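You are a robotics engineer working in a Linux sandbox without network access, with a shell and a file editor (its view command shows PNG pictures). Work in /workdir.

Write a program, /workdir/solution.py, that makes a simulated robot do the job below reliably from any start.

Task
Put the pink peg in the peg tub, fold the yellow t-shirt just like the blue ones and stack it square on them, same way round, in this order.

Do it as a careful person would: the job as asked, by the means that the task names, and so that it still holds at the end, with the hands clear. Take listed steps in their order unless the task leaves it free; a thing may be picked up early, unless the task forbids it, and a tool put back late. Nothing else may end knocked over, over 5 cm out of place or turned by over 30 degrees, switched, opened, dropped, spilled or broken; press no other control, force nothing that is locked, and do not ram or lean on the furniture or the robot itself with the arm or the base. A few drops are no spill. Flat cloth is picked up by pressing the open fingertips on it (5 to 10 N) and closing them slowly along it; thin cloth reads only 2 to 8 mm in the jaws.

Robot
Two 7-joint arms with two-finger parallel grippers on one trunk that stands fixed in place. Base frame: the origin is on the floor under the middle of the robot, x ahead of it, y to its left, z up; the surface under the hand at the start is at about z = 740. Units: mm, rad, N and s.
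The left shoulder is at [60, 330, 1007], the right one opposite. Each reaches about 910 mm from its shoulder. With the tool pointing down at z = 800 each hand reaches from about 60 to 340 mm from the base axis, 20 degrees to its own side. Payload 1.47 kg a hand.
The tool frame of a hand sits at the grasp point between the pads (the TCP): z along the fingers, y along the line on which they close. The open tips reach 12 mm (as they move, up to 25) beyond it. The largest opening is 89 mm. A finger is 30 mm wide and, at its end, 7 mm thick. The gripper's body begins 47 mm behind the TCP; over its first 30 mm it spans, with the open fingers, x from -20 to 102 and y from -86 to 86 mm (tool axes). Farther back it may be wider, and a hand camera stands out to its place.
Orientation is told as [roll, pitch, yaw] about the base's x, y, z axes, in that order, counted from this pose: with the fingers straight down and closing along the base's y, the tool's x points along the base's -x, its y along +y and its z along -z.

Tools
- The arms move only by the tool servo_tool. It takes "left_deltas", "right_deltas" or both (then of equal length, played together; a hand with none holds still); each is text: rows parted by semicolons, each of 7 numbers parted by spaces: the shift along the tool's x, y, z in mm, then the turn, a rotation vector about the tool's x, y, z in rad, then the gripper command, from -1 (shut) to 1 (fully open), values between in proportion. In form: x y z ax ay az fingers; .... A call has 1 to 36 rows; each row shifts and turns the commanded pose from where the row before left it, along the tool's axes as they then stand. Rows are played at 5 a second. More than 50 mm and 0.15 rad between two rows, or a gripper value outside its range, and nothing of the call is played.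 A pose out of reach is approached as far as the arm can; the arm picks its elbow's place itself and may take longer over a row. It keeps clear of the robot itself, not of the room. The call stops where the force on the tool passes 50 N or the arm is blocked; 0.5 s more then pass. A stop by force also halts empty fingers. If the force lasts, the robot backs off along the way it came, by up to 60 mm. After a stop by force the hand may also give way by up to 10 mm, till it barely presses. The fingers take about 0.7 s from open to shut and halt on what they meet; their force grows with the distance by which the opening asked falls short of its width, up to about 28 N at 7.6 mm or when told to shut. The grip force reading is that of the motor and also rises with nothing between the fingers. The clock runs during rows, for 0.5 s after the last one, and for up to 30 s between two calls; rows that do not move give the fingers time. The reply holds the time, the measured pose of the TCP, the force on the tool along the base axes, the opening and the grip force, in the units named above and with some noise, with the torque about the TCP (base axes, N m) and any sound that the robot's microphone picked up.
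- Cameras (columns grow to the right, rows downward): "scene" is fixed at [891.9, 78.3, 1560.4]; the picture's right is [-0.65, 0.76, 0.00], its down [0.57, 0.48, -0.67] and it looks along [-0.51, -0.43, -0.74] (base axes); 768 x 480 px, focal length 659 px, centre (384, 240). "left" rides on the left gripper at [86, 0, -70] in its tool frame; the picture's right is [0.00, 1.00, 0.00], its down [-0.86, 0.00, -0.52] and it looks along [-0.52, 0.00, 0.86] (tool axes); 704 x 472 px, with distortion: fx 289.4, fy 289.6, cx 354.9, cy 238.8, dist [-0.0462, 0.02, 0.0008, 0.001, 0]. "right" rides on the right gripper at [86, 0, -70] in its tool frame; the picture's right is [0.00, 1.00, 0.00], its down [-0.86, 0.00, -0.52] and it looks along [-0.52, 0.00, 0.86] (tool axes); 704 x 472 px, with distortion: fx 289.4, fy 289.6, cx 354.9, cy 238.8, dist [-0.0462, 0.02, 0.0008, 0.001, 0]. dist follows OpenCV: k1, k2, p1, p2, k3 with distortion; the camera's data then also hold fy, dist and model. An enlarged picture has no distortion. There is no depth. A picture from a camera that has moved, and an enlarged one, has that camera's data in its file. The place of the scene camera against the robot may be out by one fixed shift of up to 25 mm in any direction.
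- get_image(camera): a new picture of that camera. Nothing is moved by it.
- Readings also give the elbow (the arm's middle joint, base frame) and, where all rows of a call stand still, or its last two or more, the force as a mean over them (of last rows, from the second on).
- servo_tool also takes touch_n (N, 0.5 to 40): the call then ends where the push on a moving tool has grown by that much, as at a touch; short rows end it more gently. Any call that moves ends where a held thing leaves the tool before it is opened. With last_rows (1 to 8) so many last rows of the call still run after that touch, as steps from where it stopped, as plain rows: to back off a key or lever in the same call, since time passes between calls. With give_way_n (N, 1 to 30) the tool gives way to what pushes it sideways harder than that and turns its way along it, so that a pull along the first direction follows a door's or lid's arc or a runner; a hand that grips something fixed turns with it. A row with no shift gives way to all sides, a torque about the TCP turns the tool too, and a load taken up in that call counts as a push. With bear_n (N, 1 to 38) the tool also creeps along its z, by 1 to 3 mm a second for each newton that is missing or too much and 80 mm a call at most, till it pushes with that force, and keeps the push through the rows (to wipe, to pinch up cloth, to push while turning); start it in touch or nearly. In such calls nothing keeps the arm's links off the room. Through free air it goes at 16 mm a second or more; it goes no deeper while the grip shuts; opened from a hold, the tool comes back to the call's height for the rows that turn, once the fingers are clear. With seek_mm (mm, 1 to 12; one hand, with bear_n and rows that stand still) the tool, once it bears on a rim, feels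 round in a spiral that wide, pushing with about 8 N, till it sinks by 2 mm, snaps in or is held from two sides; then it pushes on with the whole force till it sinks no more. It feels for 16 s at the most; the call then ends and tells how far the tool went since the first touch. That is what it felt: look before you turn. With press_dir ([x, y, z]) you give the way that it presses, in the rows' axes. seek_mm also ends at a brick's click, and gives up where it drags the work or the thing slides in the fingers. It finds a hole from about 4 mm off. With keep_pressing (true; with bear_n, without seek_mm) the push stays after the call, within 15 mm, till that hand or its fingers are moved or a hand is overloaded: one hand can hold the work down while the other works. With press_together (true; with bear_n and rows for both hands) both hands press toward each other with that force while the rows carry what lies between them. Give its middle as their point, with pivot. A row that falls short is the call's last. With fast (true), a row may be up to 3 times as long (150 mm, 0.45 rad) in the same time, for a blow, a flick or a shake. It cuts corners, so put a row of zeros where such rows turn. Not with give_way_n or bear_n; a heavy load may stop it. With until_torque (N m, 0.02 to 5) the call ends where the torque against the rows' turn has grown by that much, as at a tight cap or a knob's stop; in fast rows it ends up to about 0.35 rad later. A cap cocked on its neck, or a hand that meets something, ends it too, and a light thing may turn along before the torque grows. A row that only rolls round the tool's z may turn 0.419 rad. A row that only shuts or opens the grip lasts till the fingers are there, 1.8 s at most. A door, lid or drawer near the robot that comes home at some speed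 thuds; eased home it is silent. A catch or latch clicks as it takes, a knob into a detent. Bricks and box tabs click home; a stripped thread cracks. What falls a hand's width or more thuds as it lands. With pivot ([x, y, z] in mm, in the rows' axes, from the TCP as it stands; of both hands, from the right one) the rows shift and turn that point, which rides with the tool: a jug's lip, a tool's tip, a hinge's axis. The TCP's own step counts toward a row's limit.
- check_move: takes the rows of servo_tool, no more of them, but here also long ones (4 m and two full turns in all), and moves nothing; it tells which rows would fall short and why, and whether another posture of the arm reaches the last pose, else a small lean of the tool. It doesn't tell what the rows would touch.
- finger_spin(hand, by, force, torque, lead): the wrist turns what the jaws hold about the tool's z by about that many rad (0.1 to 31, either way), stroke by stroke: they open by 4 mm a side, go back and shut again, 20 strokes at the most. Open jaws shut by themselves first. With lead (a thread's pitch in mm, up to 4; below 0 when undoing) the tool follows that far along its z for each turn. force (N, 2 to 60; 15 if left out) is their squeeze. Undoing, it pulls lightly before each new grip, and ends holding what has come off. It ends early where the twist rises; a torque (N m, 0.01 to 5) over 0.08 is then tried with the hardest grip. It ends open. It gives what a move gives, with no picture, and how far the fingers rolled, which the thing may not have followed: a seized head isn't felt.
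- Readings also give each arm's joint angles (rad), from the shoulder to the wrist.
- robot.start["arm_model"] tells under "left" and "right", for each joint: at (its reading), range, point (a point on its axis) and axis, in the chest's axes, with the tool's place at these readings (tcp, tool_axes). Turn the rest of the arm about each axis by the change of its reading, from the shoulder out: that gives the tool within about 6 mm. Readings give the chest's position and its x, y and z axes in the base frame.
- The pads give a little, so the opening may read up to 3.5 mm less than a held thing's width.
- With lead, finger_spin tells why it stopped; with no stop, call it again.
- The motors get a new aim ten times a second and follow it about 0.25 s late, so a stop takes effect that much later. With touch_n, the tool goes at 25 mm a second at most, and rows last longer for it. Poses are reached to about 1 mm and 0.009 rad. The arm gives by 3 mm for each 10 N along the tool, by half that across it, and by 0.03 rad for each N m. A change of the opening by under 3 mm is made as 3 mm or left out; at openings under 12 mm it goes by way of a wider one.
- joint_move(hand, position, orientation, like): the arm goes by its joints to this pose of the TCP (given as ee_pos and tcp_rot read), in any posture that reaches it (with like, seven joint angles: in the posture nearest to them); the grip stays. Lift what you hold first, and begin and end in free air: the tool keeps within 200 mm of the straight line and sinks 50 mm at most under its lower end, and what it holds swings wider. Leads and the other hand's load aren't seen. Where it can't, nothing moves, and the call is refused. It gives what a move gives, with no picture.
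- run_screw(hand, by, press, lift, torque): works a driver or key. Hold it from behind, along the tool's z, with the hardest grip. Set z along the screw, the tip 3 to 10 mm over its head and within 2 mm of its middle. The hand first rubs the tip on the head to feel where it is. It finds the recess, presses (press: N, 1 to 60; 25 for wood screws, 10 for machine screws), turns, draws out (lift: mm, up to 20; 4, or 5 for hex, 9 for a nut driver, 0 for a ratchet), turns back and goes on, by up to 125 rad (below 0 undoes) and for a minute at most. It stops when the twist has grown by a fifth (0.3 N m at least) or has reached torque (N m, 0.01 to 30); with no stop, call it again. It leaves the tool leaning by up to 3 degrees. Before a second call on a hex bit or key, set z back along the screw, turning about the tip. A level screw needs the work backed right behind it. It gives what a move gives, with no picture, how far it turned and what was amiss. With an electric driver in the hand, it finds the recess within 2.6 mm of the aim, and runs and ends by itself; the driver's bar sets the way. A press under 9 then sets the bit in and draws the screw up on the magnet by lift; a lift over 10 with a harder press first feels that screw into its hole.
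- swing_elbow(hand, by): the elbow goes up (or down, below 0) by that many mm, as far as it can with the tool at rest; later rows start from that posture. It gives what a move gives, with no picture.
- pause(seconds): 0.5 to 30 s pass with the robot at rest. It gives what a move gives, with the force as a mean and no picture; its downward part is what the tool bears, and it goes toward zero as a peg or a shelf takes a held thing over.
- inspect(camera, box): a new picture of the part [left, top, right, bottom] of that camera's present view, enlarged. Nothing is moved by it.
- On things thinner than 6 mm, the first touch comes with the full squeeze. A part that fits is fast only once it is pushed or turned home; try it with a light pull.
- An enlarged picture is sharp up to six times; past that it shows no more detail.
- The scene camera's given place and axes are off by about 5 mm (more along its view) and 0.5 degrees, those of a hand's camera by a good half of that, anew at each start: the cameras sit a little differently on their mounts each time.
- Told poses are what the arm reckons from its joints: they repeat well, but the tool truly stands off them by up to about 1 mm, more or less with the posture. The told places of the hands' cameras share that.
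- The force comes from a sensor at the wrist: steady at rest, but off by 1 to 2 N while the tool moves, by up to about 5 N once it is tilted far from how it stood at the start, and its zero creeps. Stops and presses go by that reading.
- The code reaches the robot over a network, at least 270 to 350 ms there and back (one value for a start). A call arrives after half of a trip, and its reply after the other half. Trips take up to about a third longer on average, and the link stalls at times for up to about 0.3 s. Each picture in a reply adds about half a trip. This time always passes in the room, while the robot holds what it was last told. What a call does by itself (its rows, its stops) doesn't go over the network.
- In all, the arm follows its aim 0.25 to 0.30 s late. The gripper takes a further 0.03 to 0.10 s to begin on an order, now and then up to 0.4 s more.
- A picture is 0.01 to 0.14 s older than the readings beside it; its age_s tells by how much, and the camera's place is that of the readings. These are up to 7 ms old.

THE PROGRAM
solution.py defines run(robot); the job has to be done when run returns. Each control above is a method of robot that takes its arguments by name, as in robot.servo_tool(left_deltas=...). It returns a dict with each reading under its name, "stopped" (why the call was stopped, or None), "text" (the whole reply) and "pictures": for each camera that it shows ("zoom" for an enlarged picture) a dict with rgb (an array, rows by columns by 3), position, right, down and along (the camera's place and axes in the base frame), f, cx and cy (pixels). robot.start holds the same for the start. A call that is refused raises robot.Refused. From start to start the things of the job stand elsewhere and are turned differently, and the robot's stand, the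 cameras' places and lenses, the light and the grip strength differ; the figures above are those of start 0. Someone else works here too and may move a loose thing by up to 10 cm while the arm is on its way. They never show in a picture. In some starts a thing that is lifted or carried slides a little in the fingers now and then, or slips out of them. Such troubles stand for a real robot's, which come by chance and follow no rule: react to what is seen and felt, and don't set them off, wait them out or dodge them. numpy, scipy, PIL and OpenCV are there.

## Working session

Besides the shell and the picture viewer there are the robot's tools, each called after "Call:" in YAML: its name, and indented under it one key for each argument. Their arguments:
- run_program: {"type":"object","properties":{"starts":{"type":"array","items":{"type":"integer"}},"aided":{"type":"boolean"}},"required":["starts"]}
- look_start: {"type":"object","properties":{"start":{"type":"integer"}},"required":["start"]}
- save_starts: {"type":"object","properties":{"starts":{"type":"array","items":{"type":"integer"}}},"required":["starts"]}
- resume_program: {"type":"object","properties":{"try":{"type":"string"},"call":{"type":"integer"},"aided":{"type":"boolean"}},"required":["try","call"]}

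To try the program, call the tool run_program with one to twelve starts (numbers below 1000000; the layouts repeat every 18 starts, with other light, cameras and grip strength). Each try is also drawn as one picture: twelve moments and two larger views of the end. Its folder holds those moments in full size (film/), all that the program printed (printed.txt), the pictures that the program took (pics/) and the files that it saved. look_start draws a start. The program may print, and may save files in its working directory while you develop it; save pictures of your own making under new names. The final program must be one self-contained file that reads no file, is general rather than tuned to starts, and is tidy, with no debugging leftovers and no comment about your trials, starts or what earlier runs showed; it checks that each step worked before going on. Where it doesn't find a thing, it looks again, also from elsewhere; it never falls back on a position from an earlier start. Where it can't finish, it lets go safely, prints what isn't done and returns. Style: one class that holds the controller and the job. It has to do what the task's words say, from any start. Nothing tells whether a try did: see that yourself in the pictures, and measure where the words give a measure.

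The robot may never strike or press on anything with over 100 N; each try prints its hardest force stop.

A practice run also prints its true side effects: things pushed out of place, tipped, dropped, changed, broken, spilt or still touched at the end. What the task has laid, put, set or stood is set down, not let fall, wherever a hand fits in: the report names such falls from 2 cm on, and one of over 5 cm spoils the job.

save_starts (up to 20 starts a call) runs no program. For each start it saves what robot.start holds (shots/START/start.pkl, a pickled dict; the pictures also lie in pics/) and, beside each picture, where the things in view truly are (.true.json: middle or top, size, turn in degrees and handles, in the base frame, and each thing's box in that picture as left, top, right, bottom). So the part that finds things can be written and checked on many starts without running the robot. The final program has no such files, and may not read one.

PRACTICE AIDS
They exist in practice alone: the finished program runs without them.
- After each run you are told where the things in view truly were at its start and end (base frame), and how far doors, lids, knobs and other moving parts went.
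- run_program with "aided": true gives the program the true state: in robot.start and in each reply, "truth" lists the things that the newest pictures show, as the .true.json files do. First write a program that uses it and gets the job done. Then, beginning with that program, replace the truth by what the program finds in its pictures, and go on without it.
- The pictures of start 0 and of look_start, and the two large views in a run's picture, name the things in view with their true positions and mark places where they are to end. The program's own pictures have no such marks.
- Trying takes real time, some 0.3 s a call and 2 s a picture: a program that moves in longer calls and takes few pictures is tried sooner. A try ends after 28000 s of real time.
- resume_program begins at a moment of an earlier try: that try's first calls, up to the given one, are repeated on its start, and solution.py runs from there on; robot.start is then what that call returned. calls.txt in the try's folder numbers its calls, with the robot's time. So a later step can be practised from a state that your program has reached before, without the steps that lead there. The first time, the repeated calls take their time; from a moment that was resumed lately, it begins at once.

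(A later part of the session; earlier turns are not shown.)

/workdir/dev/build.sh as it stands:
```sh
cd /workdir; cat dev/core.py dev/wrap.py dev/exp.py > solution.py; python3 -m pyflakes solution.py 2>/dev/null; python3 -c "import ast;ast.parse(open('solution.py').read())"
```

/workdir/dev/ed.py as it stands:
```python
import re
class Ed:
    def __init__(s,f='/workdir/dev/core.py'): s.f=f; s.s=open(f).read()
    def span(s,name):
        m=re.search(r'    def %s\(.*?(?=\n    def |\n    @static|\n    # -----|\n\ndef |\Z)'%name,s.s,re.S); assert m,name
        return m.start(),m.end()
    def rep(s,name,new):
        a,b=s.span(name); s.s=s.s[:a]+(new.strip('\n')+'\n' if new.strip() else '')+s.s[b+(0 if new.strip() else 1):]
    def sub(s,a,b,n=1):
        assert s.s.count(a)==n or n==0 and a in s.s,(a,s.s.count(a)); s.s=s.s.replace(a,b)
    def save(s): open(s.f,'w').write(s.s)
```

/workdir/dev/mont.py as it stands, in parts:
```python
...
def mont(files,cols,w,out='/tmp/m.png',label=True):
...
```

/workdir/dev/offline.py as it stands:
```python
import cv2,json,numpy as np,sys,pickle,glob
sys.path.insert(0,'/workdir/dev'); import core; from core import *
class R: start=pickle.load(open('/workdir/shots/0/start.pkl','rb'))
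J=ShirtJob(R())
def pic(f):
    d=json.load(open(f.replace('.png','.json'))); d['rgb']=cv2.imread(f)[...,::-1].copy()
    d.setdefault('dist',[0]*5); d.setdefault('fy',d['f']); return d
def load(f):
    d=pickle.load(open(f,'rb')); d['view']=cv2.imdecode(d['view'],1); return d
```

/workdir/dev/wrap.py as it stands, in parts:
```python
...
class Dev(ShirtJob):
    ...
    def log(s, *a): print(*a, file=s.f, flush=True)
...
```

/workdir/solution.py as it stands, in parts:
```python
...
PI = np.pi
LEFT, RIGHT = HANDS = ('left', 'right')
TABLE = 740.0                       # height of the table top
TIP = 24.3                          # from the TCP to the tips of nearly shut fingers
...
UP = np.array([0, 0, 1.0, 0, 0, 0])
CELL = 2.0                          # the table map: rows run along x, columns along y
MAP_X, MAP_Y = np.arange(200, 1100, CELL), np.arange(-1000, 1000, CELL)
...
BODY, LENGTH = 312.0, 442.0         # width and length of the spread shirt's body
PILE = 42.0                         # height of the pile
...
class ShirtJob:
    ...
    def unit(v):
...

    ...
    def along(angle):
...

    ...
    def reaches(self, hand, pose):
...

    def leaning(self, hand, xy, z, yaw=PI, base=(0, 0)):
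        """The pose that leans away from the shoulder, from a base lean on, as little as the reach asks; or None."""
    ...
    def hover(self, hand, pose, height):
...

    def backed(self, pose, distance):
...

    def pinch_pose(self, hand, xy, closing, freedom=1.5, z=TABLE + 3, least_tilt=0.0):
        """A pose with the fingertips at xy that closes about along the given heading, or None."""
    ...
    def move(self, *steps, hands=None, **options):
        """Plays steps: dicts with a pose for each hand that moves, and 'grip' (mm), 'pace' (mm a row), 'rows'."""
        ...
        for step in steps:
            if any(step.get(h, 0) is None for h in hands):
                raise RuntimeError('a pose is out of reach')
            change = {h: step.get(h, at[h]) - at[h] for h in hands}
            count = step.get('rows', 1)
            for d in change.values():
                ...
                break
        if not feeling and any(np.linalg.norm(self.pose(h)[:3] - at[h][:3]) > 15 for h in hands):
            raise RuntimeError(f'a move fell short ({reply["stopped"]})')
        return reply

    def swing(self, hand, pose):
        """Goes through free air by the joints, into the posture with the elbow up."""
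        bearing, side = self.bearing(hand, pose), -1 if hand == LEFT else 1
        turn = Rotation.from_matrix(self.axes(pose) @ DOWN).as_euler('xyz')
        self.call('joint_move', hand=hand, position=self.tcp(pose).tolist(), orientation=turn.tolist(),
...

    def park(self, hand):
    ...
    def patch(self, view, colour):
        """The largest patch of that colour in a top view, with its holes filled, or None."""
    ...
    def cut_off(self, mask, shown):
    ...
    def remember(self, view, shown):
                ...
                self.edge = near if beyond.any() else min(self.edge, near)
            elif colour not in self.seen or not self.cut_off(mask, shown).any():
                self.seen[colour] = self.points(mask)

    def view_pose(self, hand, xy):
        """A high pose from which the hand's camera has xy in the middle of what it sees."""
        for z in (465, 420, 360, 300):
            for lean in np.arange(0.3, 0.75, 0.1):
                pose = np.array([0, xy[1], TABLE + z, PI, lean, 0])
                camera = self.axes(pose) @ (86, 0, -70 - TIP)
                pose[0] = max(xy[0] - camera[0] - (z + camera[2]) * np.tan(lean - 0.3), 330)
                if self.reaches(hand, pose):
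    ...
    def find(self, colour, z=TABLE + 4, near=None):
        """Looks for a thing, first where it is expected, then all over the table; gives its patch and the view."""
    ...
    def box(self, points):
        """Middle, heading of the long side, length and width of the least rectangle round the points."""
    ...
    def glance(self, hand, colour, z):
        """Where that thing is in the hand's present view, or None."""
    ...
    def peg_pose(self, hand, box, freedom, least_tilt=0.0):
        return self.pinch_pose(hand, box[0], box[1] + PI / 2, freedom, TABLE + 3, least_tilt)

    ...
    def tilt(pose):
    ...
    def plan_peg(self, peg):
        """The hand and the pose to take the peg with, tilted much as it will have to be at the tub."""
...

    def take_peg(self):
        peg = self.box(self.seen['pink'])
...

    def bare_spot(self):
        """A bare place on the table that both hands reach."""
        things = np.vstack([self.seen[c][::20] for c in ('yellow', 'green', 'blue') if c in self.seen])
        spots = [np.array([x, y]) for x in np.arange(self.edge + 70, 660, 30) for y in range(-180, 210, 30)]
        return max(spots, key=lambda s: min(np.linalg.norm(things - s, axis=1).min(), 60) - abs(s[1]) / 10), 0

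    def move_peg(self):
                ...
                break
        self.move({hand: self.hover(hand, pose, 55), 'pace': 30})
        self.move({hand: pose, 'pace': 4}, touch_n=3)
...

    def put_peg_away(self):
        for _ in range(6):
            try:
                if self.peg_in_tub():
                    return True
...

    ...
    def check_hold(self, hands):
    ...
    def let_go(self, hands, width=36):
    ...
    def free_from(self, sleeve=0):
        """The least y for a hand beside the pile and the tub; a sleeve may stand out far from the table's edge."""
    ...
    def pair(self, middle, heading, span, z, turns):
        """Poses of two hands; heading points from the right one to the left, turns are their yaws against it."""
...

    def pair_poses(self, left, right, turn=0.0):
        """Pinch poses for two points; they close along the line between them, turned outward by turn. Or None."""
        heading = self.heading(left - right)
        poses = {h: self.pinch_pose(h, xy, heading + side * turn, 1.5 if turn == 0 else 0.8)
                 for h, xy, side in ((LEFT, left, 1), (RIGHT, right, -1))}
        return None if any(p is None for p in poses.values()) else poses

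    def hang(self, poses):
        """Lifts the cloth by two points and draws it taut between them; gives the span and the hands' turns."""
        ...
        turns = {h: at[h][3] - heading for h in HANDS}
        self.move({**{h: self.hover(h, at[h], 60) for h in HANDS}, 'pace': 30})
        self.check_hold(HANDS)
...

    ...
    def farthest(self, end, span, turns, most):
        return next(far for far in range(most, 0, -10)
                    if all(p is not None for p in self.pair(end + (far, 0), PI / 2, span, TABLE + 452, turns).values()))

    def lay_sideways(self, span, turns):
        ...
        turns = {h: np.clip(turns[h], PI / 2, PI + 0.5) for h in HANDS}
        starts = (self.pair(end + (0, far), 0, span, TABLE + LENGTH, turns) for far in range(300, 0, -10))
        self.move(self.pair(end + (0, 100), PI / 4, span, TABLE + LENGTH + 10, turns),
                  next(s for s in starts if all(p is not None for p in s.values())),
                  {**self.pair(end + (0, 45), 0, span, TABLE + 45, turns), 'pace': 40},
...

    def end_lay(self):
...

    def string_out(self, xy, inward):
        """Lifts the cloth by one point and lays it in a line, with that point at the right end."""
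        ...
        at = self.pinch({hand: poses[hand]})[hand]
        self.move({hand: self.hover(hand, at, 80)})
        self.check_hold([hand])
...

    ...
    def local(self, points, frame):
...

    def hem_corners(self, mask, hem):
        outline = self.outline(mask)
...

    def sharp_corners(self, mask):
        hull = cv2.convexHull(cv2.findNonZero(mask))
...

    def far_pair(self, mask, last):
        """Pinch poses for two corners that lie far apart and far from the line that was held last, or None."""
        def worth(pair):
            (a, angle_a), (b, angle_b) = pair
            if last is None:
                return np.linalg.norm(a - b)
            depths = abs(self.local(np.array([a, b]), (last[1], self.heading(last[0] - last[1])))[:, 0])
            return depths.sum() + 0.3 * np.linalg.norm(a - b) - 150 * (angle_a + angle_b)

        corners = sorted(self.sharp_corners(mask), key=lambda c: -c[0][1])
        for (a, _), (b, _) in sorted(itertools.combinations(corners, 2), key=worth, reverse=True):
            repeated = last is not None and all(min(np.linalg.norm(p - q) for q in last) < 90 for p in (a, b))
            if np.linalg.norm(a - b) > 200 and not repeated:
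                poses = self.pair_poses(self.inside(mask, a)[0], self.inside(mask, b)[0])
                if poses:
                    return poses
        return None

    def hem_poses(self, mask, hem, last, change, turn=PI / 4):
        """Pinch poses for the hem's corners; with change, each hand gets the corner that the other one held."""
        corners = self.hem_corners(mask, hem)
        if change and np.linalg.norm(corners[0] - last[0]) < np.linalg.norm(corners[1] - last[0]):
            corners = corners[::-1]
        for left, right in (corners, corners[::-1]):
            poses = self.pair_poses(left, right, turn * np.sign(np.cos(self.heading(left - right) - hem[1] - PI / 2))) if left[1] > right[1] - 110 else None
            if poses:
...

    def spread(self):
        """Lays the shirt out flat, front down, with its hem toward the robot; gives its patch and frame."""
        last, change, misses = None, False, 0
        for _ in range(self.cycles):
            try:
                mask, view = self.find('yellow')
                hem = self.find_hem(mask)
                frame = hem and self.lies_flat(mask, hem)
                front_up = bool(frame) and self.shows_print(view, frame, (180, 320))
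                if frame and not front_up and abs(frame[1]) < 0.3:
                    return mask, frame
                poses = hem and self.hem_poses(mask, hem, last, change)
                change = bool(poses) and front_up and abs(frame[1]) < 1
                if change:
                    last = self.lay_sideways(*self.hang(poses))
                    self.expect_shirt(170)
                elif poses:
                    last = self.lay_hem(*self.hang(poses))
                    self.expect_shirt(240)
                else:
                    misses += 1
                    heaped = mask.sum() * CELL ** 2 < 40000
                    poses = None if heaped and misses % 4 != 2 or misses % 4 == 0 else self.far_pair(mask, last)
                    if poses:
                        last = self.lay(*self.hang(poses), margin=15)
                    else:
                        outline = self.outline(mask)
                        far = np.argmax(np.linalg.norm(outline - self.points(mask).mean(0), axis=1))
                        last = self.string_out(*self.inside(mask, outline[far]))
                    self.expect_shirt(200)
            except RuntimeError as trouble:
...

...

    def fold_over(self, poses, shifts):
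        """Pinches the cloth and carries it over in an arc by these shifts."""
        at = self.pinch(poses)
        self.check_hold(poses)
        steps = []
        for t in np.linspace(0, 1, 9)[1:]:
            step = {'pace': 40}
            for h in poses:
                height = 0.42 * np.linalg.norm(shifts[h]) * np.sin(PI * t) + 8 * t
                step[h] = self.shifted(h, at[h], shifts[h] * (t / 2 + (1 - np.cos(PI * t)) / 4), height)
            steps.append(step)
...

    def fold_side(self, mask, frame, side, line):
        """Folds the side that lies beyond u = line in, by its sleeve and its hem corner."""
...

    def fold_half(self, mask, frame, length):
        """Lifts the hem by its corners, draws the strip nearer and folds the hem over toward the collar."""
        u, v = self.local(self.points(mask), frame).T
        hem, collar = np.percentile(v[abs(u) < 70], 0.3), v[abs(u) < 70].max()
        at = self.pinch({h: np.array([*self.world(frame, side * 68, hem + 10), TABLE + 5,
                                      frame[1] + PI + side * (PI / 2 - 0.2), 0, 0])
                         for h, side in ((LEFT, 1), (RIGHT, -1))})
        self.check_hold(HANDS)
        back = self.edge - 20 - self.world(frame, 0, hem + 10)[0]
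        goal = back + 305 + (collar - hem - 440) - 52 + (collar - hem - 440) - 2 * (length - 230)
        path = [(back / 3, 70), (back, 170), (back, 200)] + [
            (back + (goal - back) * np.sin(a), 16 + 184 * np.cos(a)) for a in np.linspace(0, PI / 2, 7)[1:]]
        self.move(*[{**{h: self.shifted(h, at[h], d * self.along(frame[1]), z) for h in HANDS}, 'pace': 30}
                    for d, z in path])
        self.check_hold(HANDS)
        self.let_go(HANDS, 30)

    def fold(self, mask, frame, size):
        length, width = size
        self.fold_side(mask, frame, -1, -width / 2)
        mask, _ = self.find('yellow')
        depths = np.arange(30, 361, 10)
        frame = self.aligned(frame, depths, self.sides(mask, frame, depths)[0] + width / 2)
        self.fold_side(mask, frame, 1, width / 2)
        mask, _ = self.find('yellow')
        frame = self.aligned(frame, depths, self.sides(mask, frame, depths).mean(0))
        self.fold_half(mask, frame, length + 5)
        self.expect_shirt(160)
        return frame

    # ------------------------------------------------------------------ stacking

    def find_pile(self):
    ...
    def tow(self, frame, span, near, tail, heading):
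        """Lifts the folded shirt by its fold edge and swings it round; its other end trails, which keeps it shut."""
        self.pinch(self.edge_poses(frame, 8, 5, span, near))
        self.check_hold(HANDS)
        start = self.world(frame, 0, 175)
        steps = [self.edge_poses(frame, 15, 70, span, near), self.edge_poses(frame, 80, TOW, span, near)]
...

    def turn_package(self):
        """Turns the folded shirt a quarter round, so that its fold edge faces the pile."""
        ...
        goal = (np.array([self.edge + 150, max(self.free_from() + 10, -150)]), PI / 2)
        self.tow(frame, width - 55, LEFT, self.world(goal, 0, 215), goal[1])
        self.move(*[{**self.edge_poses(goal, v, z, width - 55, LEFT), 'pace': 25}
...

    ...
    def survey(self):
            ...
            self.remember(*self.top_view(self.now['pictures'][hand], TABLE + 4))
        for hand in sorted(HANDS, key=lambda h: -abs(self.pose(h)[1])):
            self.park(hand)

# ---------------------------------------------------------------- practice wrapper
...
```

View /tmp/m.png

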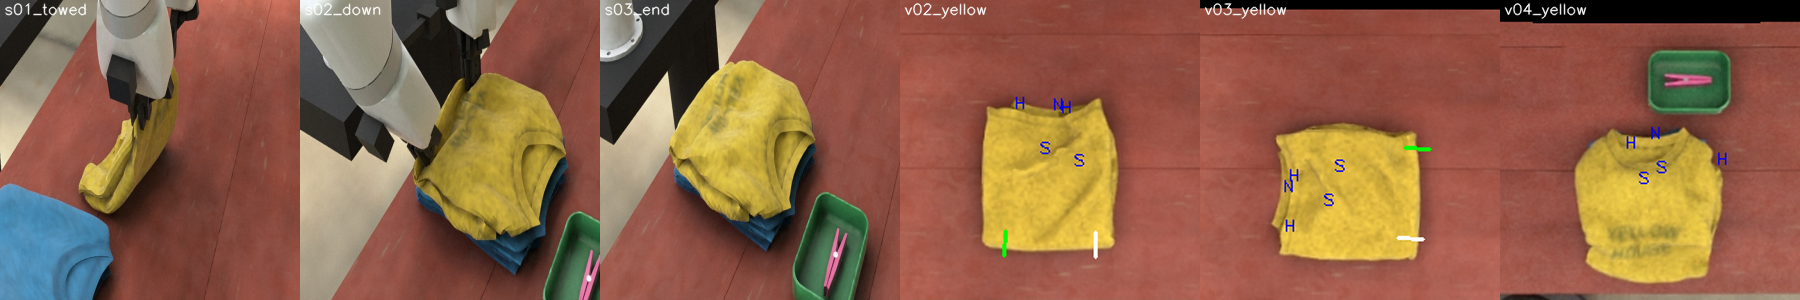

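```bash
cd /workdir; for s in 18 19 22 23 24 25 26 28 29 31 33 34; do echo "$s: $(grep VARIANT runs/014_start$s/log.txt) $(sed -n '/^FLAT/,$p' runs/014_start$s/log.txt | grep PINCH | sed -E "s/\[[^]]*\]//g; s/PINCH|[' :]//g" | tr '\n' ' ')"; done; python3 - <<'EOF'
import glob,cv2,sys,re,numpy as np
sys.path.insert(0,'dev'); from mont import mont
fs=[]
for st in (23,33,34,29,24,31):
    L=open(f'runs/014_start{st}/log.txt').read(); a,b=L.split('\nFLAT')
    names=re.findall(r'v\d+_yellow.png',a)[-1:]+re.findall(r'v\d+_yellow.png',b)[:2]
    for i in range(3):
        im=cv2.imread(f'runs/014_start{st}/'+names[i])[50:340,25:335] if i<len(names) else np.zeros((290,310,3),np.uint8)
        im=np.ascontiguousarray(im); cv2.putText(im,str(st),(4,16),0,.6,(255,255,255),1); fs.append(im)
mont(fs,6,265)
EOF
```

```text
18: VARIANT mirror slow {left,right} {left,right} {left,right} {right} 
19: VARIANT mirror shake {left,right} {left,right} {left,right} {right} 
22: VARIANT across shake {left,right} {left,right} {left,right} {right} 
23: VARIANT diag fling {left,right} {left,right} {left,right} {right} 
24: VARIANT diag shake+fling 
25: VARIANT mirror shake+fling {left,right} 
26: VARIANT across slow 
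28: VARIANT diag shake 
29: VARIANT diag slow {left,right} {left,right} {left,right} 
31: VARIANT mirror fling {left,right} {left,right} 
33: VARIANT across fling {left,right} {left,right} {left,right} {left} 
34: VARIANT across shake+fling {left,right} {left,right} {left,right} {left} 
```

View /tmp/m.png

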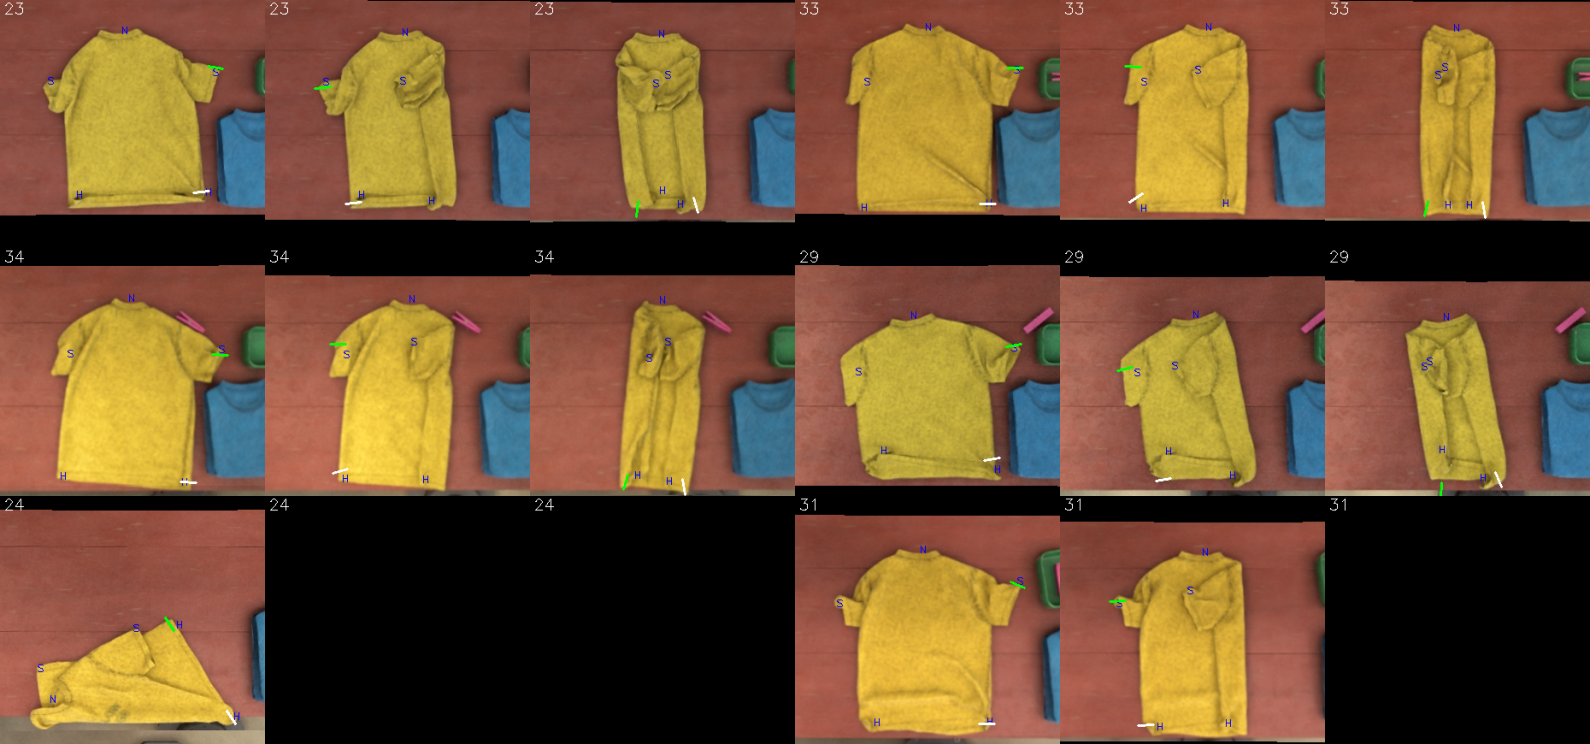

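```bash
cd /workdir; grep -h ' check ' runs/*/log.txt | cut -c1-330 | sort | uniq | head -5; sed -n '/^FLAT/,$p' runs/014_start25/log.txt | cut -c1-330 | head -12; grep -h TROUBLE runs/01[34]_*/log.txt | cut -c1-200 | sort | uniq -c | sort -rn
```

```text
#112 check every row is in reach
#128 check every row is in reach
#142 check every row is in reach
#144 check every row is in reach
#30 check every row is in reach
FLAT 93 (array([399.42611448,  36.31192744]), np.float64(-0.060344200799147214))
  PINCH {'left': [716.69, -173.65, 748.23, 2.88, 0.53, -0.14], 'right': [411.43, -96.71, 743.0, 3.08, 0.0, -0.0]}
#94 joint 1218/206 [511 462 990] f[-0.2  0.4 -0.1] w88.3 j[-0.2 -0.  -0.  -0.3] [ 511 -462  990] f[-0.3 -0.1 -0.3] w36.4 j[-0.6 -0.   0.3 -0.3] ['stops so far: 1, the hardest at 50 N']
#95 servo 1227/211 [ 647 -153  898] f[ 0.2 -0.1 -0.1] w35.6 j[0.3 0.8 0.7 1.1] [ 413 -106  915] f[ 0.1 -0.1  0. ] w36.4 j[-0.2 -0.2  0.7  0.5] ['right hand out of reach, approached as far as the arm can: row 14 (row 14: the arm would meet the other arm; short by 9.0 mm and 0.0 rad)', 'stops so far: 1, the hardest at 50 N']
  TROUBLE a move fell short (None)
#96 servo 1230/213 [ 645 -154  928] f[ 0.2  0.  -0.3] w35.6 j[0.3 0.8 0.8 1. ] [ 413 -106  915] f[-0.1 -0.2  0. ] w36.4 j[-0.2 -0.2  0.7  0.5] ['left hand out of reach, approached as far as the arm can: row 3 (row 3: the arm would meet the other arm; short by 46.0 mm and 0.0 rad)', 'stops so far: 1, the hardest at 50 N']
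     14   TROUBLE joint_move was refused: it found no way there; nothing moved
      8   TROUBLE the cloth is not in the hand
      4   TROUBLE a move fell short (None)
      3   TROUBLE the peg is not in the hand
      1   TROUBLE the side of the shirt is out of reach
      1   TROUBLE a move fell short (stopped in row 4 (right hand): the held thing left the tool; the commanded pose is now the measured one)
```

```bash
cd /workdir; cat > /tmp/e1.py <<'EOF'
import sys; sys.path.insert(0,'/workdir/dev')
from ed import Ed
e=Ed()
e.rep('shifted','''
    def within_reach(self, hand, pose):
        if pose is not None and not self.reaches(hand, pose):
            pose = self.leaning(hand, pose[:2], pose[2], pose[3], pose[4:])
        if pose is None:
            raise RuntimeError(f'a pose is out of the {hand} arm\\'s reach')
        return pose

    @staticmethod
    def shifted(pose, shift, height=0):
        return pose + np.array([*shift, height, 0, 0, 0])
''')
e.rep('hover','')
e.sub("""            if any(step.get(h, 0) is None for h in hands):
                raise RuntimeError('a pose is out of reach')
            change = {h: step.get(h, at[h]) - at[h] for h in hands}
""","""            change = {h: self.within_reach(h, step[h]) - at[h] if h in step else np.zeros(6) for h in hands}
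""")
e.sub("""        if not feeling and any(np.linalg.norm(self.pose(h)[:3] - at[h][:3]) > 15 for h in hands):
            raise RuntimeError(f'a move fell short ({reply["stopped"]})')
""","""        if not feeling and (reply['stopped'] or any(np.linalg.norm(self.pose(h)[:3] - at[h][:3]) > 15 for h in hands)):
            raise RuntimeError(f'a move fell short ({reply["stopped"] or "no way there"})')
""")
e.sub("""        bearing, side = self.bearing(hand, pose), -1 if hand == LEFT else 1
""","""        pose = self.within_reach(hand, pose)
        bearing, side = self.bearing(hand, pose), -1 if hand == LEFT else 1
""")
e.sub("""            elif colour not in self.seen or not self.cut_off(mask, shown).any():
                self.seen[colour] = self.points(mask)
""","""            elif colour not in self.seen or not self.cut_off(mask, shown).any():
                if colour != 'blue' or mask.sum() * CELL ** 2 > 33000:
                    self.seen[colour] = self.points(mask)

    def clearance(self, xy, colours=('blue', 'green')):
        return min(np.linalg.norm(self.seen[colour][::3] - xy, axis=1).min() for colour in colours)

    def floor(self, xy):
        return TABLE + PILE * (self.clearance(xy, ['blue']) < 4)
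""")
e.sub("freedom, TABLE + 3, least_tilt)","freedom, self.floor(box[0]) + 3, least_tilt)")
e.rep('take_peg','''
    def reach_for_peg(self):
        """Brings a hand over the peg, following it if it has been moved; gives the hand, its goal and the peg."""
        peg = self.box(self.seen['pink'])
        for _ in range(5):
            hand, pose = self.plan_peg(peg)
            self.park(RIGHT if hand == LEFT else LEFT)
            if np.linalg.norm((self.pose(hand) - self.backed(pose, 110)) * (1, 1, 1, 100, 0, 0)) > 60:
                self.swing(hand, self.backed(pose, 190))
            self.move({hand: self.backed(pose, 110), 'grip': 60})
            before, peg = peg, self.glance(hand, 'pink', self.floor(peg[0]) + 12)
            if peg is None:
                break
            if np.linalg.norm(peg[0] - before[0]) < 4 and abs(np.sin(peg[1] - before[1])) < 0.1:
                return hand, pose, peg
        raise RuntimeError('the peg is no longer where it was')

    def draw_peg_clear(self, hand, pose, peg):
        """Slides the peg away from tub and pile under the shut fingertips."""
        way = max((self.along(a) for a in np.arange(0, 2 * PI, PI / 8)),
                  key=lambda d: self.clearance(peg[0] + 25 * d) + self.clearance(peg[0] + 55 * d))
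        self.move({hand: pose + 55 * UP, 'grip': 0, 'rows': 4})
        self.move({hand: pose, 'pace': 4}, touch_n=3)
        if self.pose(hand)[2] < pose[2] + 22:
            self.move({hand: self.shifted(self.pose(hand), 55 * way), 'pace': 8}, bear_n=3)
        self.move({hand: self.backed(self.pose(hand) + 30 * UP, 120)})

    def take_peg(self):
        hand, pose, peg = self.reach_for_peg()
        width = 42 + 30 * abs(np.sin(pose[3] - peg[1]))
        room = min(self.clearance(peg[0] + side * (width / 2 + 4) * self.along(pose[3] + PI / 2)) for side in (1, -1))
        if room < 13 and self.floor(peg[0]) == TABLE:
            self.draw_peg_clear(hand, pose, peg)
            raise RuntimeError('the peg lay too near the tub or the pile')
        self.move({hand: pose + (30 if room > 30 else 50) * UP, 'grip': width, 'rows': 3})
        self.move({hand: pose, 'pace': 5}, touch_n=4)
        if self.pose(hand)[2] > pose[2] + 20:
            raise RuntimeError('the fingers met something beside the peg')
        self.move({'grip': 0}, hands=[hand])
        self.move({hand: pose + 25 * UP, 'pace': 15}, {hand: self.backed(pose + 25 * UP, 140)})
        if not 7 < self.now[hand + '_grip_width'] < 30:
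            raise RuntimeError('the peg is not in the hand')
        return hand, self.tilt(pose)
''')
e.sub("""        things = np.vstack([self.seen[c][::20] for c in ('yellow', 'green', 'blue') if c in self.seen])
""","""        things = [colour for colour in ('yellow', 'green', 'blue') if colour in self.seen]
""")
e.sub("min(np.linalg.norm(things - s, axis=1).min(), 60)","min(self.clearance(s, things), 60)")
e.sub("self.hover(hand, pose, 55)","pose + 55 * UP",2)
e.sub("self.hover(h, at[h], 60)","at[h] + 60 * UP")
e.sub("self.hover(hand, at, 80)","at + 80 * UP")
e.sub("for _ in range(6):\n            try:\n                if self.peg_in_tub","for _ in range(9):\n            try:\n                if self.peg_in_tub")
e.rep('pinch','''
    def pinch(self, poses, width=36):
        """Presses the open fingertips on the cloth at these poses and closes them."""
        hands = [h for h in HANDS if h in poses]
        poses = {h: self.within_reach(h, poses[h]) for h in hands}
        height = 30 if all(self.clearance(poses[h][:2]) > 28 for h in hands) else 60
        for hand in HANDS:
            self.park(hand)
        self.move({**{h: self.backed(poses[h] + 30 * UP, 140) for h in hands}, 'grip': width},
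                  {**{h: poses[h] + height * UP for h in hands}, 'pace': 40})
        self.move({**{h: poses[h] - 4 * UP for h in hands}, 'pace': 5}, touch_n=4)
        gap = max(self.pose(h)[2] - poses[h][2] for h in hands) if len(hands) > 1 else 0
        self.move({'rows': 2 + int(max(gap, 0) / 3)}, {'grip': 0}, hands=hands, bear_n=7)
        self.check_hold(hands)
        if any(self.clearance(poses[h][:2], ['green']) < 25 for h in hands):
            raise RuntimeError('the pinch is too near the tub')
        return {h: self.pose(h) for h in hands}
''')
e.sub("""        if any(self.clearance(poses[h][:2], ['green']) < 25 for h in hands):
            raise RuntimeError('the pinch is too near the tub')
""","")
e.rep('recover','''
    def set_down(self, hands):
        """Lowers what these hands hold onto a free part of the table."""
        at = {h: self.pose(h) for h in hands}
        x, y, z = np.min([at[h][:3] for h in hands], 0)
        shift = (max(self.edge + 10 + (z - TABLE) / 3 - x, 0), max(self.free_from() - 10 - y, 0))
        if max(shift) > 5 or z > TABLE + 100:
            high = max(TABLE + 100 - z, 0)
            self.move({h: at[h] + high * UP for h in hands}, {h: self.shifted(at[h], shift, high) for h in hands},
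                      {h: self.shifted(at[h], shift, TABLE + 100 - z) for h in hands})
        self.move({**{h: self.shifted(at[h], shift, TABLE + 5 - z) for h in hands}, 'pace': 5}, touch_n=3)

    def recover(self, trouble):
        """Lifts the empty hands, then sets down whatever is held and lets go of it."""
        print('retrying:', trouble)
        holding = [h for h in HANDS if self.grip[h] == 0 and self.now[h + '_grip_width'] > 0.8]
        empty = [h for h in HANDS if h not in holding and (self.grip[h] == 0 or self.pose(h)[2] < TABLE + 130)]
        for action, hands in [(self.let_go, empty), (self.set_down, holding), (self.let_go, holding)]:
            try:
                if hands:
                    action(hands)
            except RuntimeError as further:
                print('while letting go:', further)
''')
e.rep('lay','''
    def lay(self, span, turns):
        """Lays the hanging cloth down by drawing it toward the robot; gives where the held points end."""
        end = np.array([self.edge + 15, max(0, self.free_from() + span / 2)])
        end[0] -= np.clip((440 - self.farthest(end, span, turns, 460)) / 2, 0, 50)
        path = [(self.farthest(end, span, turns, 460), 452), (45, 45), (0, 9)]
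        self.move(*[{**self.pair(end + (d, 0), PI / 2, span, TABLE + z, turns), 'pace': 48 if z > 450 else 35}
                    for d, z in path])
        return self.end_lay()

    def lay_hem(self, span, turns):
        """Sweeps the shirt over the table to open its sleeves and lays it down; with short reach, by a fling."""
        end = np.array([self.edge + 60, max(30, self.free_from(45) + span / 2 + 5)])
        far = self.farthest(end, span, turns, 560)

        def step(d, z, pace=35):
            return {**self.pair(end + (d, 0), PI / 2, span, TABLE + z, turns), 'pace': pace}

        sweep = [step(far, 452, 48), step(far - 30, 395), step(far / 2, 220)]
        if self.sweep:
            self.move(*sweep, step(-40, 200), step(40, 452, 48))
        if far < 430:
            top = step(min(far - 40, 330), 480)
            back, down = ({h: self.shifted(top[h], (d, 0), z) for h in HANDS} for d, z in ((-330, -15), (-60, -230)))
            self.move(back, {'rows': 4})
            self.move({**top, 'pace': 120}, {**down, 'pace': 130}, fast=True)
        else:
            self.move(*sweep)
        self.move(step(45, 45), step(0, 9, 30))
        return self.end_lay()
''')
e.sub("""        return next(far for far in range(most, 0, -10)
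                    if all(p is not None for p in self.pair(end + (far, 0), PI / 2, span, TABLE + 452, turns).values()))""",
"""        return next((far for far in range(most, 0, -10) if all(
            p is not None for p in self.pair(end + (far, 0), PI / 2, span, TABLE + 452, turns).values())), 0)""")
e.sub("""        starts = (self.pair(end + (0, far), 0, span, TABLE + LENGTH, turns) for far in range(300, 0, -10))
""","""        starts = [self.pair(end + (0, far), 0, span, TABLE + LENGTH, turns) for far in range(300, 0, -10)]
""")
e.sub("next(s for s in starts if all(p is not None for p in s.values())),","next((s for s in starts if all(p is not None for p in s.values())), starts[-1]),")
e.rep('string_out','''
    def string_out(self, mask):
        """Lifts the cloth by an outlying point and lays it in a line, with that point at the right end."""
        outline, middle = self.outline(mask)[::8], self.points(mask).mean(0)
        spots = (self.inside(mask, p) for p in outline[np.argsort(-np.linalg.norm(outline - middle, axis=1))])
        spots = itertools.chain(filter(None, spots), [(self.seen['blue'].mean(0), 0)])
        poses = ((h, self.pinch_pose(h, xy, inward + PI / 2, z=self.floor(xy) + 3)) for xy, inward in spots for h in HANDS)
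        hand, pose = next(((h, pose) for h, pose in poses if pose is not None), (LEFT, None))
        at = self.pinch({hand: pose})[hand]
        self.move({hand: at + 120 * UP})
        self.check_hold([hand])
        end = np.array([self.edge + 120, max(self.free_from() + 40, -200)])
        path = [(end + (0, 400), 540), (end + (0, 500), 520), (end + (0, 40), 50), (end, 9)]
        if hand == RIGHT:
            path = [(np.minimum(p, (np.inf, 330)), z) for p, z in path]
        self.move({hand: self.leaning(hand, (at[:2] + path[0][0]) / 2, TABLE + 400)},
                  *[{hand: self.leaning(hand, p, TABLE + z), 'pace': 45} for p, z in path])
        self.check_hold([hand])
        self.let_go([hand])
''')
e.rep('inside','''
    def inside(self, mask, corner, least=13):
        """The spot that lies a little way into the cloth from a corner, clear of pile and tub, and that way."""
        points = self.points(mask)
        inward = self.unit(points[np.linalg.norm(points - corner, axis=1) < 35].mean(0) - corner)
        return next(((corner + depth * inward, self.heading(inward)) for depth in range(least, 64, 4)
                     if self.clearance(corner + depth * inward) > 38), None)
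''')
e.rep('hem_corners','''
    def hem_corners(self, mask, hem, depth=9):
        """Spots just inside the left and the right end of the hem."""
        u, v = self.local(self.outline(mask), hem).T
        ends = [u[np.argmax(np.where(v < v.min() + 100, side * u - v, -1e3))] - side * 18 for side in (1, -1)]
        return [self.world(hem, end, v[abs(u - end) < 4].min(initial=v.min() + 100) + depth) for end in ends]
''')
e.rep('sharp_corners','''
    def corners(self, mask):
        """The corners of the patch's hull, each with its angle."""
        hull = cv2.convexHull(cv2.findNonZero(mask))
        filled = self.points(cv2.fillConvexPoly(np.zeros_like(mask), hull, 1))
        corners = cv2.approxPolyDP(hull, 6, True)[:, 0, ::-1] * CELL + (MAP_X[0], MAP_Y[0])
        return [(c, 2 * (np.linalg.norm(filled - c, axis=1) < 70).sum() * (CELL / 70) ** 2) for c in corners]
''')
e.rep('far_pair','''
    def far_pair(self, mask, last):
        """Pinch poses for two corners that lie far apart and far from the line that was held last, or None."""
        def worth(pair):
            (a, angle_a), (b, angle_b) = pair
            if last is None:
                return np.linalg.norm(a - b)
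            depths = abs(self.local(np.array([a, b]), (last[1], self.heading(last[0] - last[1])))[:, 0])
            return depths.sum() + 0.3 * np.linalg.norm(a - b) - 150 * (angle_a + angle_b)

        def held(corner):
            return last is not None and min(np.linalg.norm(corner - end) for end in last) < 90

        corners = sorted(self.corners(mask), key=lambda c: -c[0][1])
        if last is not None:
            limit = max(2.3, sorted(angle for _, angle in corners)[1] + 0.01)
            corners = [(c, angle) for c, angle in corners if angle < limit or held(c)]
        for (a, _), (b, _) in sorted(itertools.combinations(corners, 2), key=worth, reverse=True):
            spots = [self.inside(mask, a), self.inside(mask, b)]
            if np.linalg.norm(a - b) > 200 and not (held(a) and held(b)) and all(spots):
                poses = self.pair_poses(spots[0][0], spots[1][0]) or self.pair_poses(spots[1][0], spots[0][0])
                if poses:
                    return poses
        return None
''')
e.rep('pair_poses','''
    def pair_poses(self, left, right, turn=0.0):
        """Pinch poses for two points; they close along the line between them, turned outward by turn. Or None."""
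        heading = self.heading(left - right)
        poses = {h: self.pinch_pose(h, xy, heading + side * turn, 1.5 if turn == 0 else 0.8)
                 for h, xy, side in ((LEFT, left, 1), (RIGHT, right, -1))}
        return poses if left[1] > right[1] - 110 and all(p is not None for p in poses.values()) else None
''')
e.rep('hem_poses','''
    def hem_poses(self, mask, hem, last, change):
        """Pinch poses for the hem's corners; with change, each hand gets the corner that the other one held."""
        corners = self.hem_corners(mask, hem)
        if min(map(self.clearance, corners)) < 25:
            return None
        if change and np.linalg.norm(corners[0] - last[0]) < np.linalg.norm(corners[1] - last[0]):
            corners = corners[::-1]
        return self.pair_poses(*corners, PI / 2 - 0.15) or self.pair_poses(*corners[::-1], PI / 2 - 0.15)
''')
e.rep('spread','''
    def spread(self):
        """Lays the shirt out flat, front down, with its hem toward the robot; gives its patch and frame."""
        last, change, misses, hem_lays = None, False, 0, 0
        for _ in range(self.cycles):
            try:
                mask, view = self.find('yellow')
                hem = self.find_hem(mask)
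                frame = hem and self.lies_flat(mask, hem)
                front_up = bool(frame) and self.shows_print(view, frame, (180, 320))
                if frame and not front_up and abs(frame[1]) < 0.3:
                    return mask, frame
                poses = hem and (frame or hem_lays < 3) and self.hem_poses(mask, hem, last, change)
                change = bool(poses) and front_up and abs(frame[1]) < 1
                hem_lays = hem_lays + 1 if poses and not change else 0
                if change:
                    last = self.lay_sideways(*self.hang(poses))
                elif poses:
                    last = self.lay_hem(*self.hang(poses))
                else:
                    misses += 1
                    heaped = mask.sum() * CELL ** 2 < 40000
                    poses = None if heaped and misses % 4 != 2 or misses % 4 == 0 else self.far_pair(mask, last)
                    last = self.lay(*self.hang(poses)) if poses else self.string_out(mask)
                self.expect_shirt(170 if change else 230)
            except RuntimeError as trouble:
                last, change = None, False
                self.recover(trouble)
        raise RuntimeError('the shirt would not lie flat')
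''')
e.rep('fold_over','''
    def fold_over(self, poses, shifts):
        """Pinches the cloth and carries it over in an arc by these shifts."""
        at = self.pinch(poses)
        self.move(*[{'pace': 40, **{h: self.shifted(at[h], shifts[h] * (t / 2 + (1 - np.cos(PI * t)) / 4),
                                                    0.42 * np.linalg.norm(shifts[h]) * np.sin(PI * t) + 8 * t)
                                    for h in poses}} for t in np.linspace(0, 1, 9)[1:]])
        self.check_hold(poses)
        self.let_go(list(poses), 30)
''')
e.rep('fold_side','''
    def flap(self, mask, frame, side, lines, depth):
        """The hem corner and the sleeve, as far as they lie beyond their fold lines: each a spot and its shift."""
        outline = self.outline(mask)
        u, v = self.local(outline, frame).T
        corner = np.argmax(np.where(v < 100, side * u - v, -1e3))
        border = side * min(side * self.sides(mask, frame, v[corner] + np.array([10, 20, 30]))[(side + 1) // 2])
        sleeve = np.argmax(np.where((v > 270) & (v < 390), side * u - 0.2 * abs(v - 340), -1e3))
        tip = self.inside(mask, outline[sleeve], depth + 2)
        spots = [(border - side * depth, v[corner] + 18), self.local(tip[0], frame) if tip else (u[sleeve], v[sleeve])]
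        return [(self.world(frame, *spot), (2 * (line - spot[0]) + side * 18) * self.along(frame[1] + PI / 2))
                for spot, line in zip(spots, lines) if side * (spot[0] - line) > 28]

    def arms_clear(self, poses):
        """Whether the right hand stays clear of the left arm, which reaches past it."""
        wrists = {h: self.backed(poses[h], 247 + TIP)[:2] for h in HANDS}
        arm = (self.shoulder[LEFT][:2], self.bearing(LEFT, wrists[LEFT]))
        return self.local(wrists[RIGHT], arm)[0] < -self.gap

    def fold_side(self, mask, frame, side, lines):
        """Folds in what lies beyond the lines at hem and sleeve, with both hands at once if they have room."""
        for attempt in range(4):
            parts = self.flap(mask, frame, side, lines, 8 + 4 * attempt)
            if not parts:
                return mask
            options = [{h: self.pinch_pose(h, xy, frame[1] + PI / 2, 0.8) for h in HANDS} for xy, _ in parts]
            together = {RIGHT: options[0][RIGHT], LEFT: options[-1][LEFT]}
            try:
                if len(parts) == 2 and all(p is not None for p in together.values()) and self.arms_clear(together):
                    self.fold_over(together, {RIGHT: parts[0][1], LEFT: parts[1][1]})
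                else:
                    for poses, (xy, shift) in zip(options, parts):
                        hand = min(HANDS, key=lambda h: np.inf if poses[h] is None else
                                   np.linalg.norm(xy + shift / 2 - self.shoulder[h][:2]))
                        self.fold_over({hand: poses[hand]}, {hand: shift})
            except RuntimeError as trouble:
                self.recover(trouble)
            mask, _ = self.find('yellow')
        raise RuntimeError('a side of the shirt would not fold in')
''')
e.rep('fold_half','''
    def fold_half(self, mask, frame, length):
        """Lifts the hem by its corners, draws the strip nearer and folds the hem over toward the collar."""
        u, v = self.local(self.points(mask), frame).T
        for attempt in range(3):
            corners = self.local(np.array(self.hem_corners(mask, frame, 9 + 5 * attempt)), frame)
            middle, half = corners[:, 0].mean(), max(np.ptp(corners[:, 0]) / 2 - 4, 67)
            try:
                at = self.pinch({h: np.array([*self.world(frame, middle + side * half, corner[1]), TABLE + 5,
                                              frame[1] + PI + side * (PI / 2 - 0.2), 0, 0])
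                                 for h, side, corner in zip(HANDS, (1, -1), corners)})
                break
            except RuntimeError as trouble:
                self.recover(trouble)
                mask, _ = self.find('yellow')
        else:
            raise RuntimeError('the hem would not be pinched')
        hem = corners[:, 1].mean()
        back = self.edge - 20 - self.world(frame, 0, hem)[0]
        goal = back + 243 + 2 * (v[abs(u) < 70].max() - hem - 430) - 2 * (length - 223)
        path = [(back / 3, 70), (back, 170), (back, 200)] + [
            (back + (goal - back) * np.sin(a), self.drop + (200 - self.drop) * np.cos(a)) for a in np.linspace(0, PI / 2, 7)[1:]]

        def step(d, z):
            return {**{h: self.shifted(at[h], self.world((0, frame[1]), -middle, d), z) for h in HANDS}, 'pace': 30}

        self.move(*[step(d, z) for d, z in path])
        self.check_hold(HANDS)
        if self.wipe:
            self.move({'grip': 44}, {**step(goal + 50, self.drop - 4), 'pace': 12})
        self.let_go(HANDS, 44)
''')
e.rep('fold','''
    def fold(self, mask, frame, size):
        """Folds the flat shirt to the pile's size, less what it will widen by when it is laid over."""
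        half = size[1] / 2 - 7
        mask = self.fold_side(mask, frame, -1, (-half, -half))
        depths = np.arange(30, 221, 10)
        frame = self.aligned(frame, depths, self.sides(mask, frame, depths)[1] - BODY / 2)
        crease = self.sides(mask, frame, [30, 50, 70, 300, 320, 340])[0].reshape(2, 3).mean(1)
        mask = self.fold_side(mask, frame, 1, half + np.clip((crease + half) / 2, -10, 10))
        depths = np.arange(30, 361, 10)
        frame = self.aligned(frame, depths, self.sides(mask, frame, depths).mean(0))
        self.fold_half(mask, frame, size[0])
        self.seen['yellow'] = np.array([[self.edge + 170, frame[0][1]]])
''')
e.sub("""    def turn_package(self):""","""    def push_pile(self, pile, size, distance):
        \"\"\"Slides the pile to the left by that distance, pushing its foot with the right hand's open fingers.\"\"\"
        side = np.sign(distance)
        way = side * self.along(pile[1] + PI / 2)
        touch = np.array([*self.world(pile, -side * (size[1] / 2 + 15), size[0] / 2 - 5), TABLE + 10,
                          pile[1] + PI - side * PI / 2, *(0.3 * way)])
        self.park(LEFT)
        self.swing(RIGHT, self.shifted(touch, -45 * way, 170))
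        self.move({'grip': 89, RIGHT: self.shifted(touch, -45 * way, 70)})
        self.move({RIGHT: self.shifted(touch, -45 * way), 'pace': 5}, touch_n=4)
        self.move({RIGHT: self.shifted(touch, abs(distance) * way), 'pace': 5}, touch_n=15)
        at = self.pose(RIGHT)
        self.move({RIGHT: self.shifted(at, -40 * way), 'pace': 20}, {RIGHT: self.shifted(at, -50 * way, 170)})

    def turn_package(self):""")
e.sub("""        self.pinch(self.edge_poses(frame, 8, 5, span, near))
        self.check_hold(HANDS)
""","""        self.pinch(self.edge_poses(frame, 8, 5, span, near))
""")
e.sub("width - 55","max(width - 50, 120)",0)
e.sub("""        for hand in sorted(HANDS, key=lambda h: -abs(self.pose(h)[1])):
            self.park(hand)""","""        for hand in sorted(HANDS, key=lambda h: -abs(self.pose(h)[1])):
            self.park(hand)
        self.find('green', TABLE + 20)""")
e.save()
EOF
python3 /tmp/e1.py; cat > dev/exp.py <<'EOF'
STARTS = [36, 37, 39, 41, 42, 43, 44, 46, 47, 51, 52, 40]
class Exp(Dev):
    cycles = 8; forced = 0
    def shows_print(s, view, frame, depths):
        r = super().shows_print(view, frame, depths)
        if s.forced and depths[0] > 100 and not r: s.forced -= 1; s.log('  FORCED SWAP'); return True
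        return r
def run(robot):
    s = Exp(robot); k = STARTS.index(s.start)
    s.sweep = k % 2; s.gap = 108 if k % 3 else 999; s.wipe = k // 2 % 2; s.drop = 26 if s.wipe else 45; climb = k // 4 % 2; s.forced = k == 2
    s.log('VARIANT sweep', s.sweep, 'gap', s.gap, 'wipe', s.wipe, 'climb', climb)
    try:
        s.survey()
        pile, size = s.find_pile(); s.log('PILE', pile, size)
        s.log('PEG', s.put_peg_away())
        try:
            flat = s.spread(); s.log('FLAT', s.n, flat and flat[1])
            s.fold(*flat, size); s.log('FOLDED', s.n)
            s.turn_package(); s.log('TURNED', s.n)
            home = pile = s.find_pile()[0]
            if pile[0][1] < -445:
                s.push_pile(pile, size, -410 - pile[0][1]); pile = s.find_pile()[0]; s.log('PUSHED', pile)
            s.stack(pile, size[0], climb)
            s.measure(pile, size)
            if pile is not home:
                s.push_pile(pile, size, home[0][1] - pile[0][1]); s.measure(home, size)
        except RuntimeError as e:
            s.recover(e)
    except Exception:
        s.log('CRASH', traceback.format_exc())
EOF
sh dev/build.sh; grep -n 'hover\|sharp_corners' solution.py; cat > /tmp/t.py <<'EOF'
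import sys; sys.path.insert(0,'/workdir/dev')
from offline import *
import re,time
J.gap=108
for st in (18,19,22,23,25,26,33,34,31,29):
    L=open(f'/workdir/runs/014_start{st}/log.txt').read(); a,b=L.split('\nFLAT')
    names=re.findall(r'v(\d+)_yellow.png',a)[-1:]+re.findall(r'v(\d+)_yellow.png',b)[:2]
    d=load(f'/workdir/runs/014_start{st}/v{names[0]}.pkl'); J.edge=d['edge']
    tr=json.load(open(glob.glob(f'/workdir/shots/{st%18}/pics/*scene.true.json')[0]))['things']
    for c,n in (('blue','folded blue t-shirt'),('green','peg tub')):
        t=next(t for t in tr if t['name']==n); sx,sy=(229,189) if c=='blue' else (90,125)
        J.seen[c]=np.array([(t['centre'][0]+x,t['centre'][1]+y) for x in np.arange(-sx/2,sx/2,2) for y in np.arange(-sy/2,sy/2,2)])
    m=J.patch(d['view'],'yellow'); hem=J.find_hem(m); fr=J.lies_flat(m,hem)
    out=[]
    for side in (-1,1):
        parts=J.flap(m,fr,side,(side*84,side*84),8)
        o=[{h:J.pinch_pose(h,xy,fr[1]+PI/2,0.8) for h in HANDS} for xy,_ in parts]
        tg={RIGHT:o[0][RIGHT],LEFT:o[-1][LEFT]}
        ok=all(p is not None for p in tg.values())
        g=None
        if ok:
            w={h:J.backed(tg[h],271)[:2] for h in HANDS}; g=J.local(w[RIGHT],(J.shoulder[LEFT][:2],J.bearing(LEFT,w[LEFT])))[0].round()
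        out.append(([(J.local(p,fr).round().tolist(),round(s[1])) for p,s in parts],g))
    t=time.time(); hp=J.hem_poses(m,hem,None,False); fp=J.far_pair(m,None); print(st,out,bool(hp),bool(fp),round(time.time()-t,1))
EOF
python3 /tmp/t.py
```

```text
18 [([([-150.0, 22.0], 114), ([-223.0, 337.0], 260)], np.float64(-121.0)), ([([150.0, 40.0], -114), ([239.0, 319.0], -292)], np.float64(-119.0))] True True 0.0Traceback (most recent call last):
  File "/tmp/t.py", line 11, in <module>
    t=next(t for t in tr if t['name']==n); sx,sy=(229,189) if c=='blue' else (90,125)
StopIteration
```

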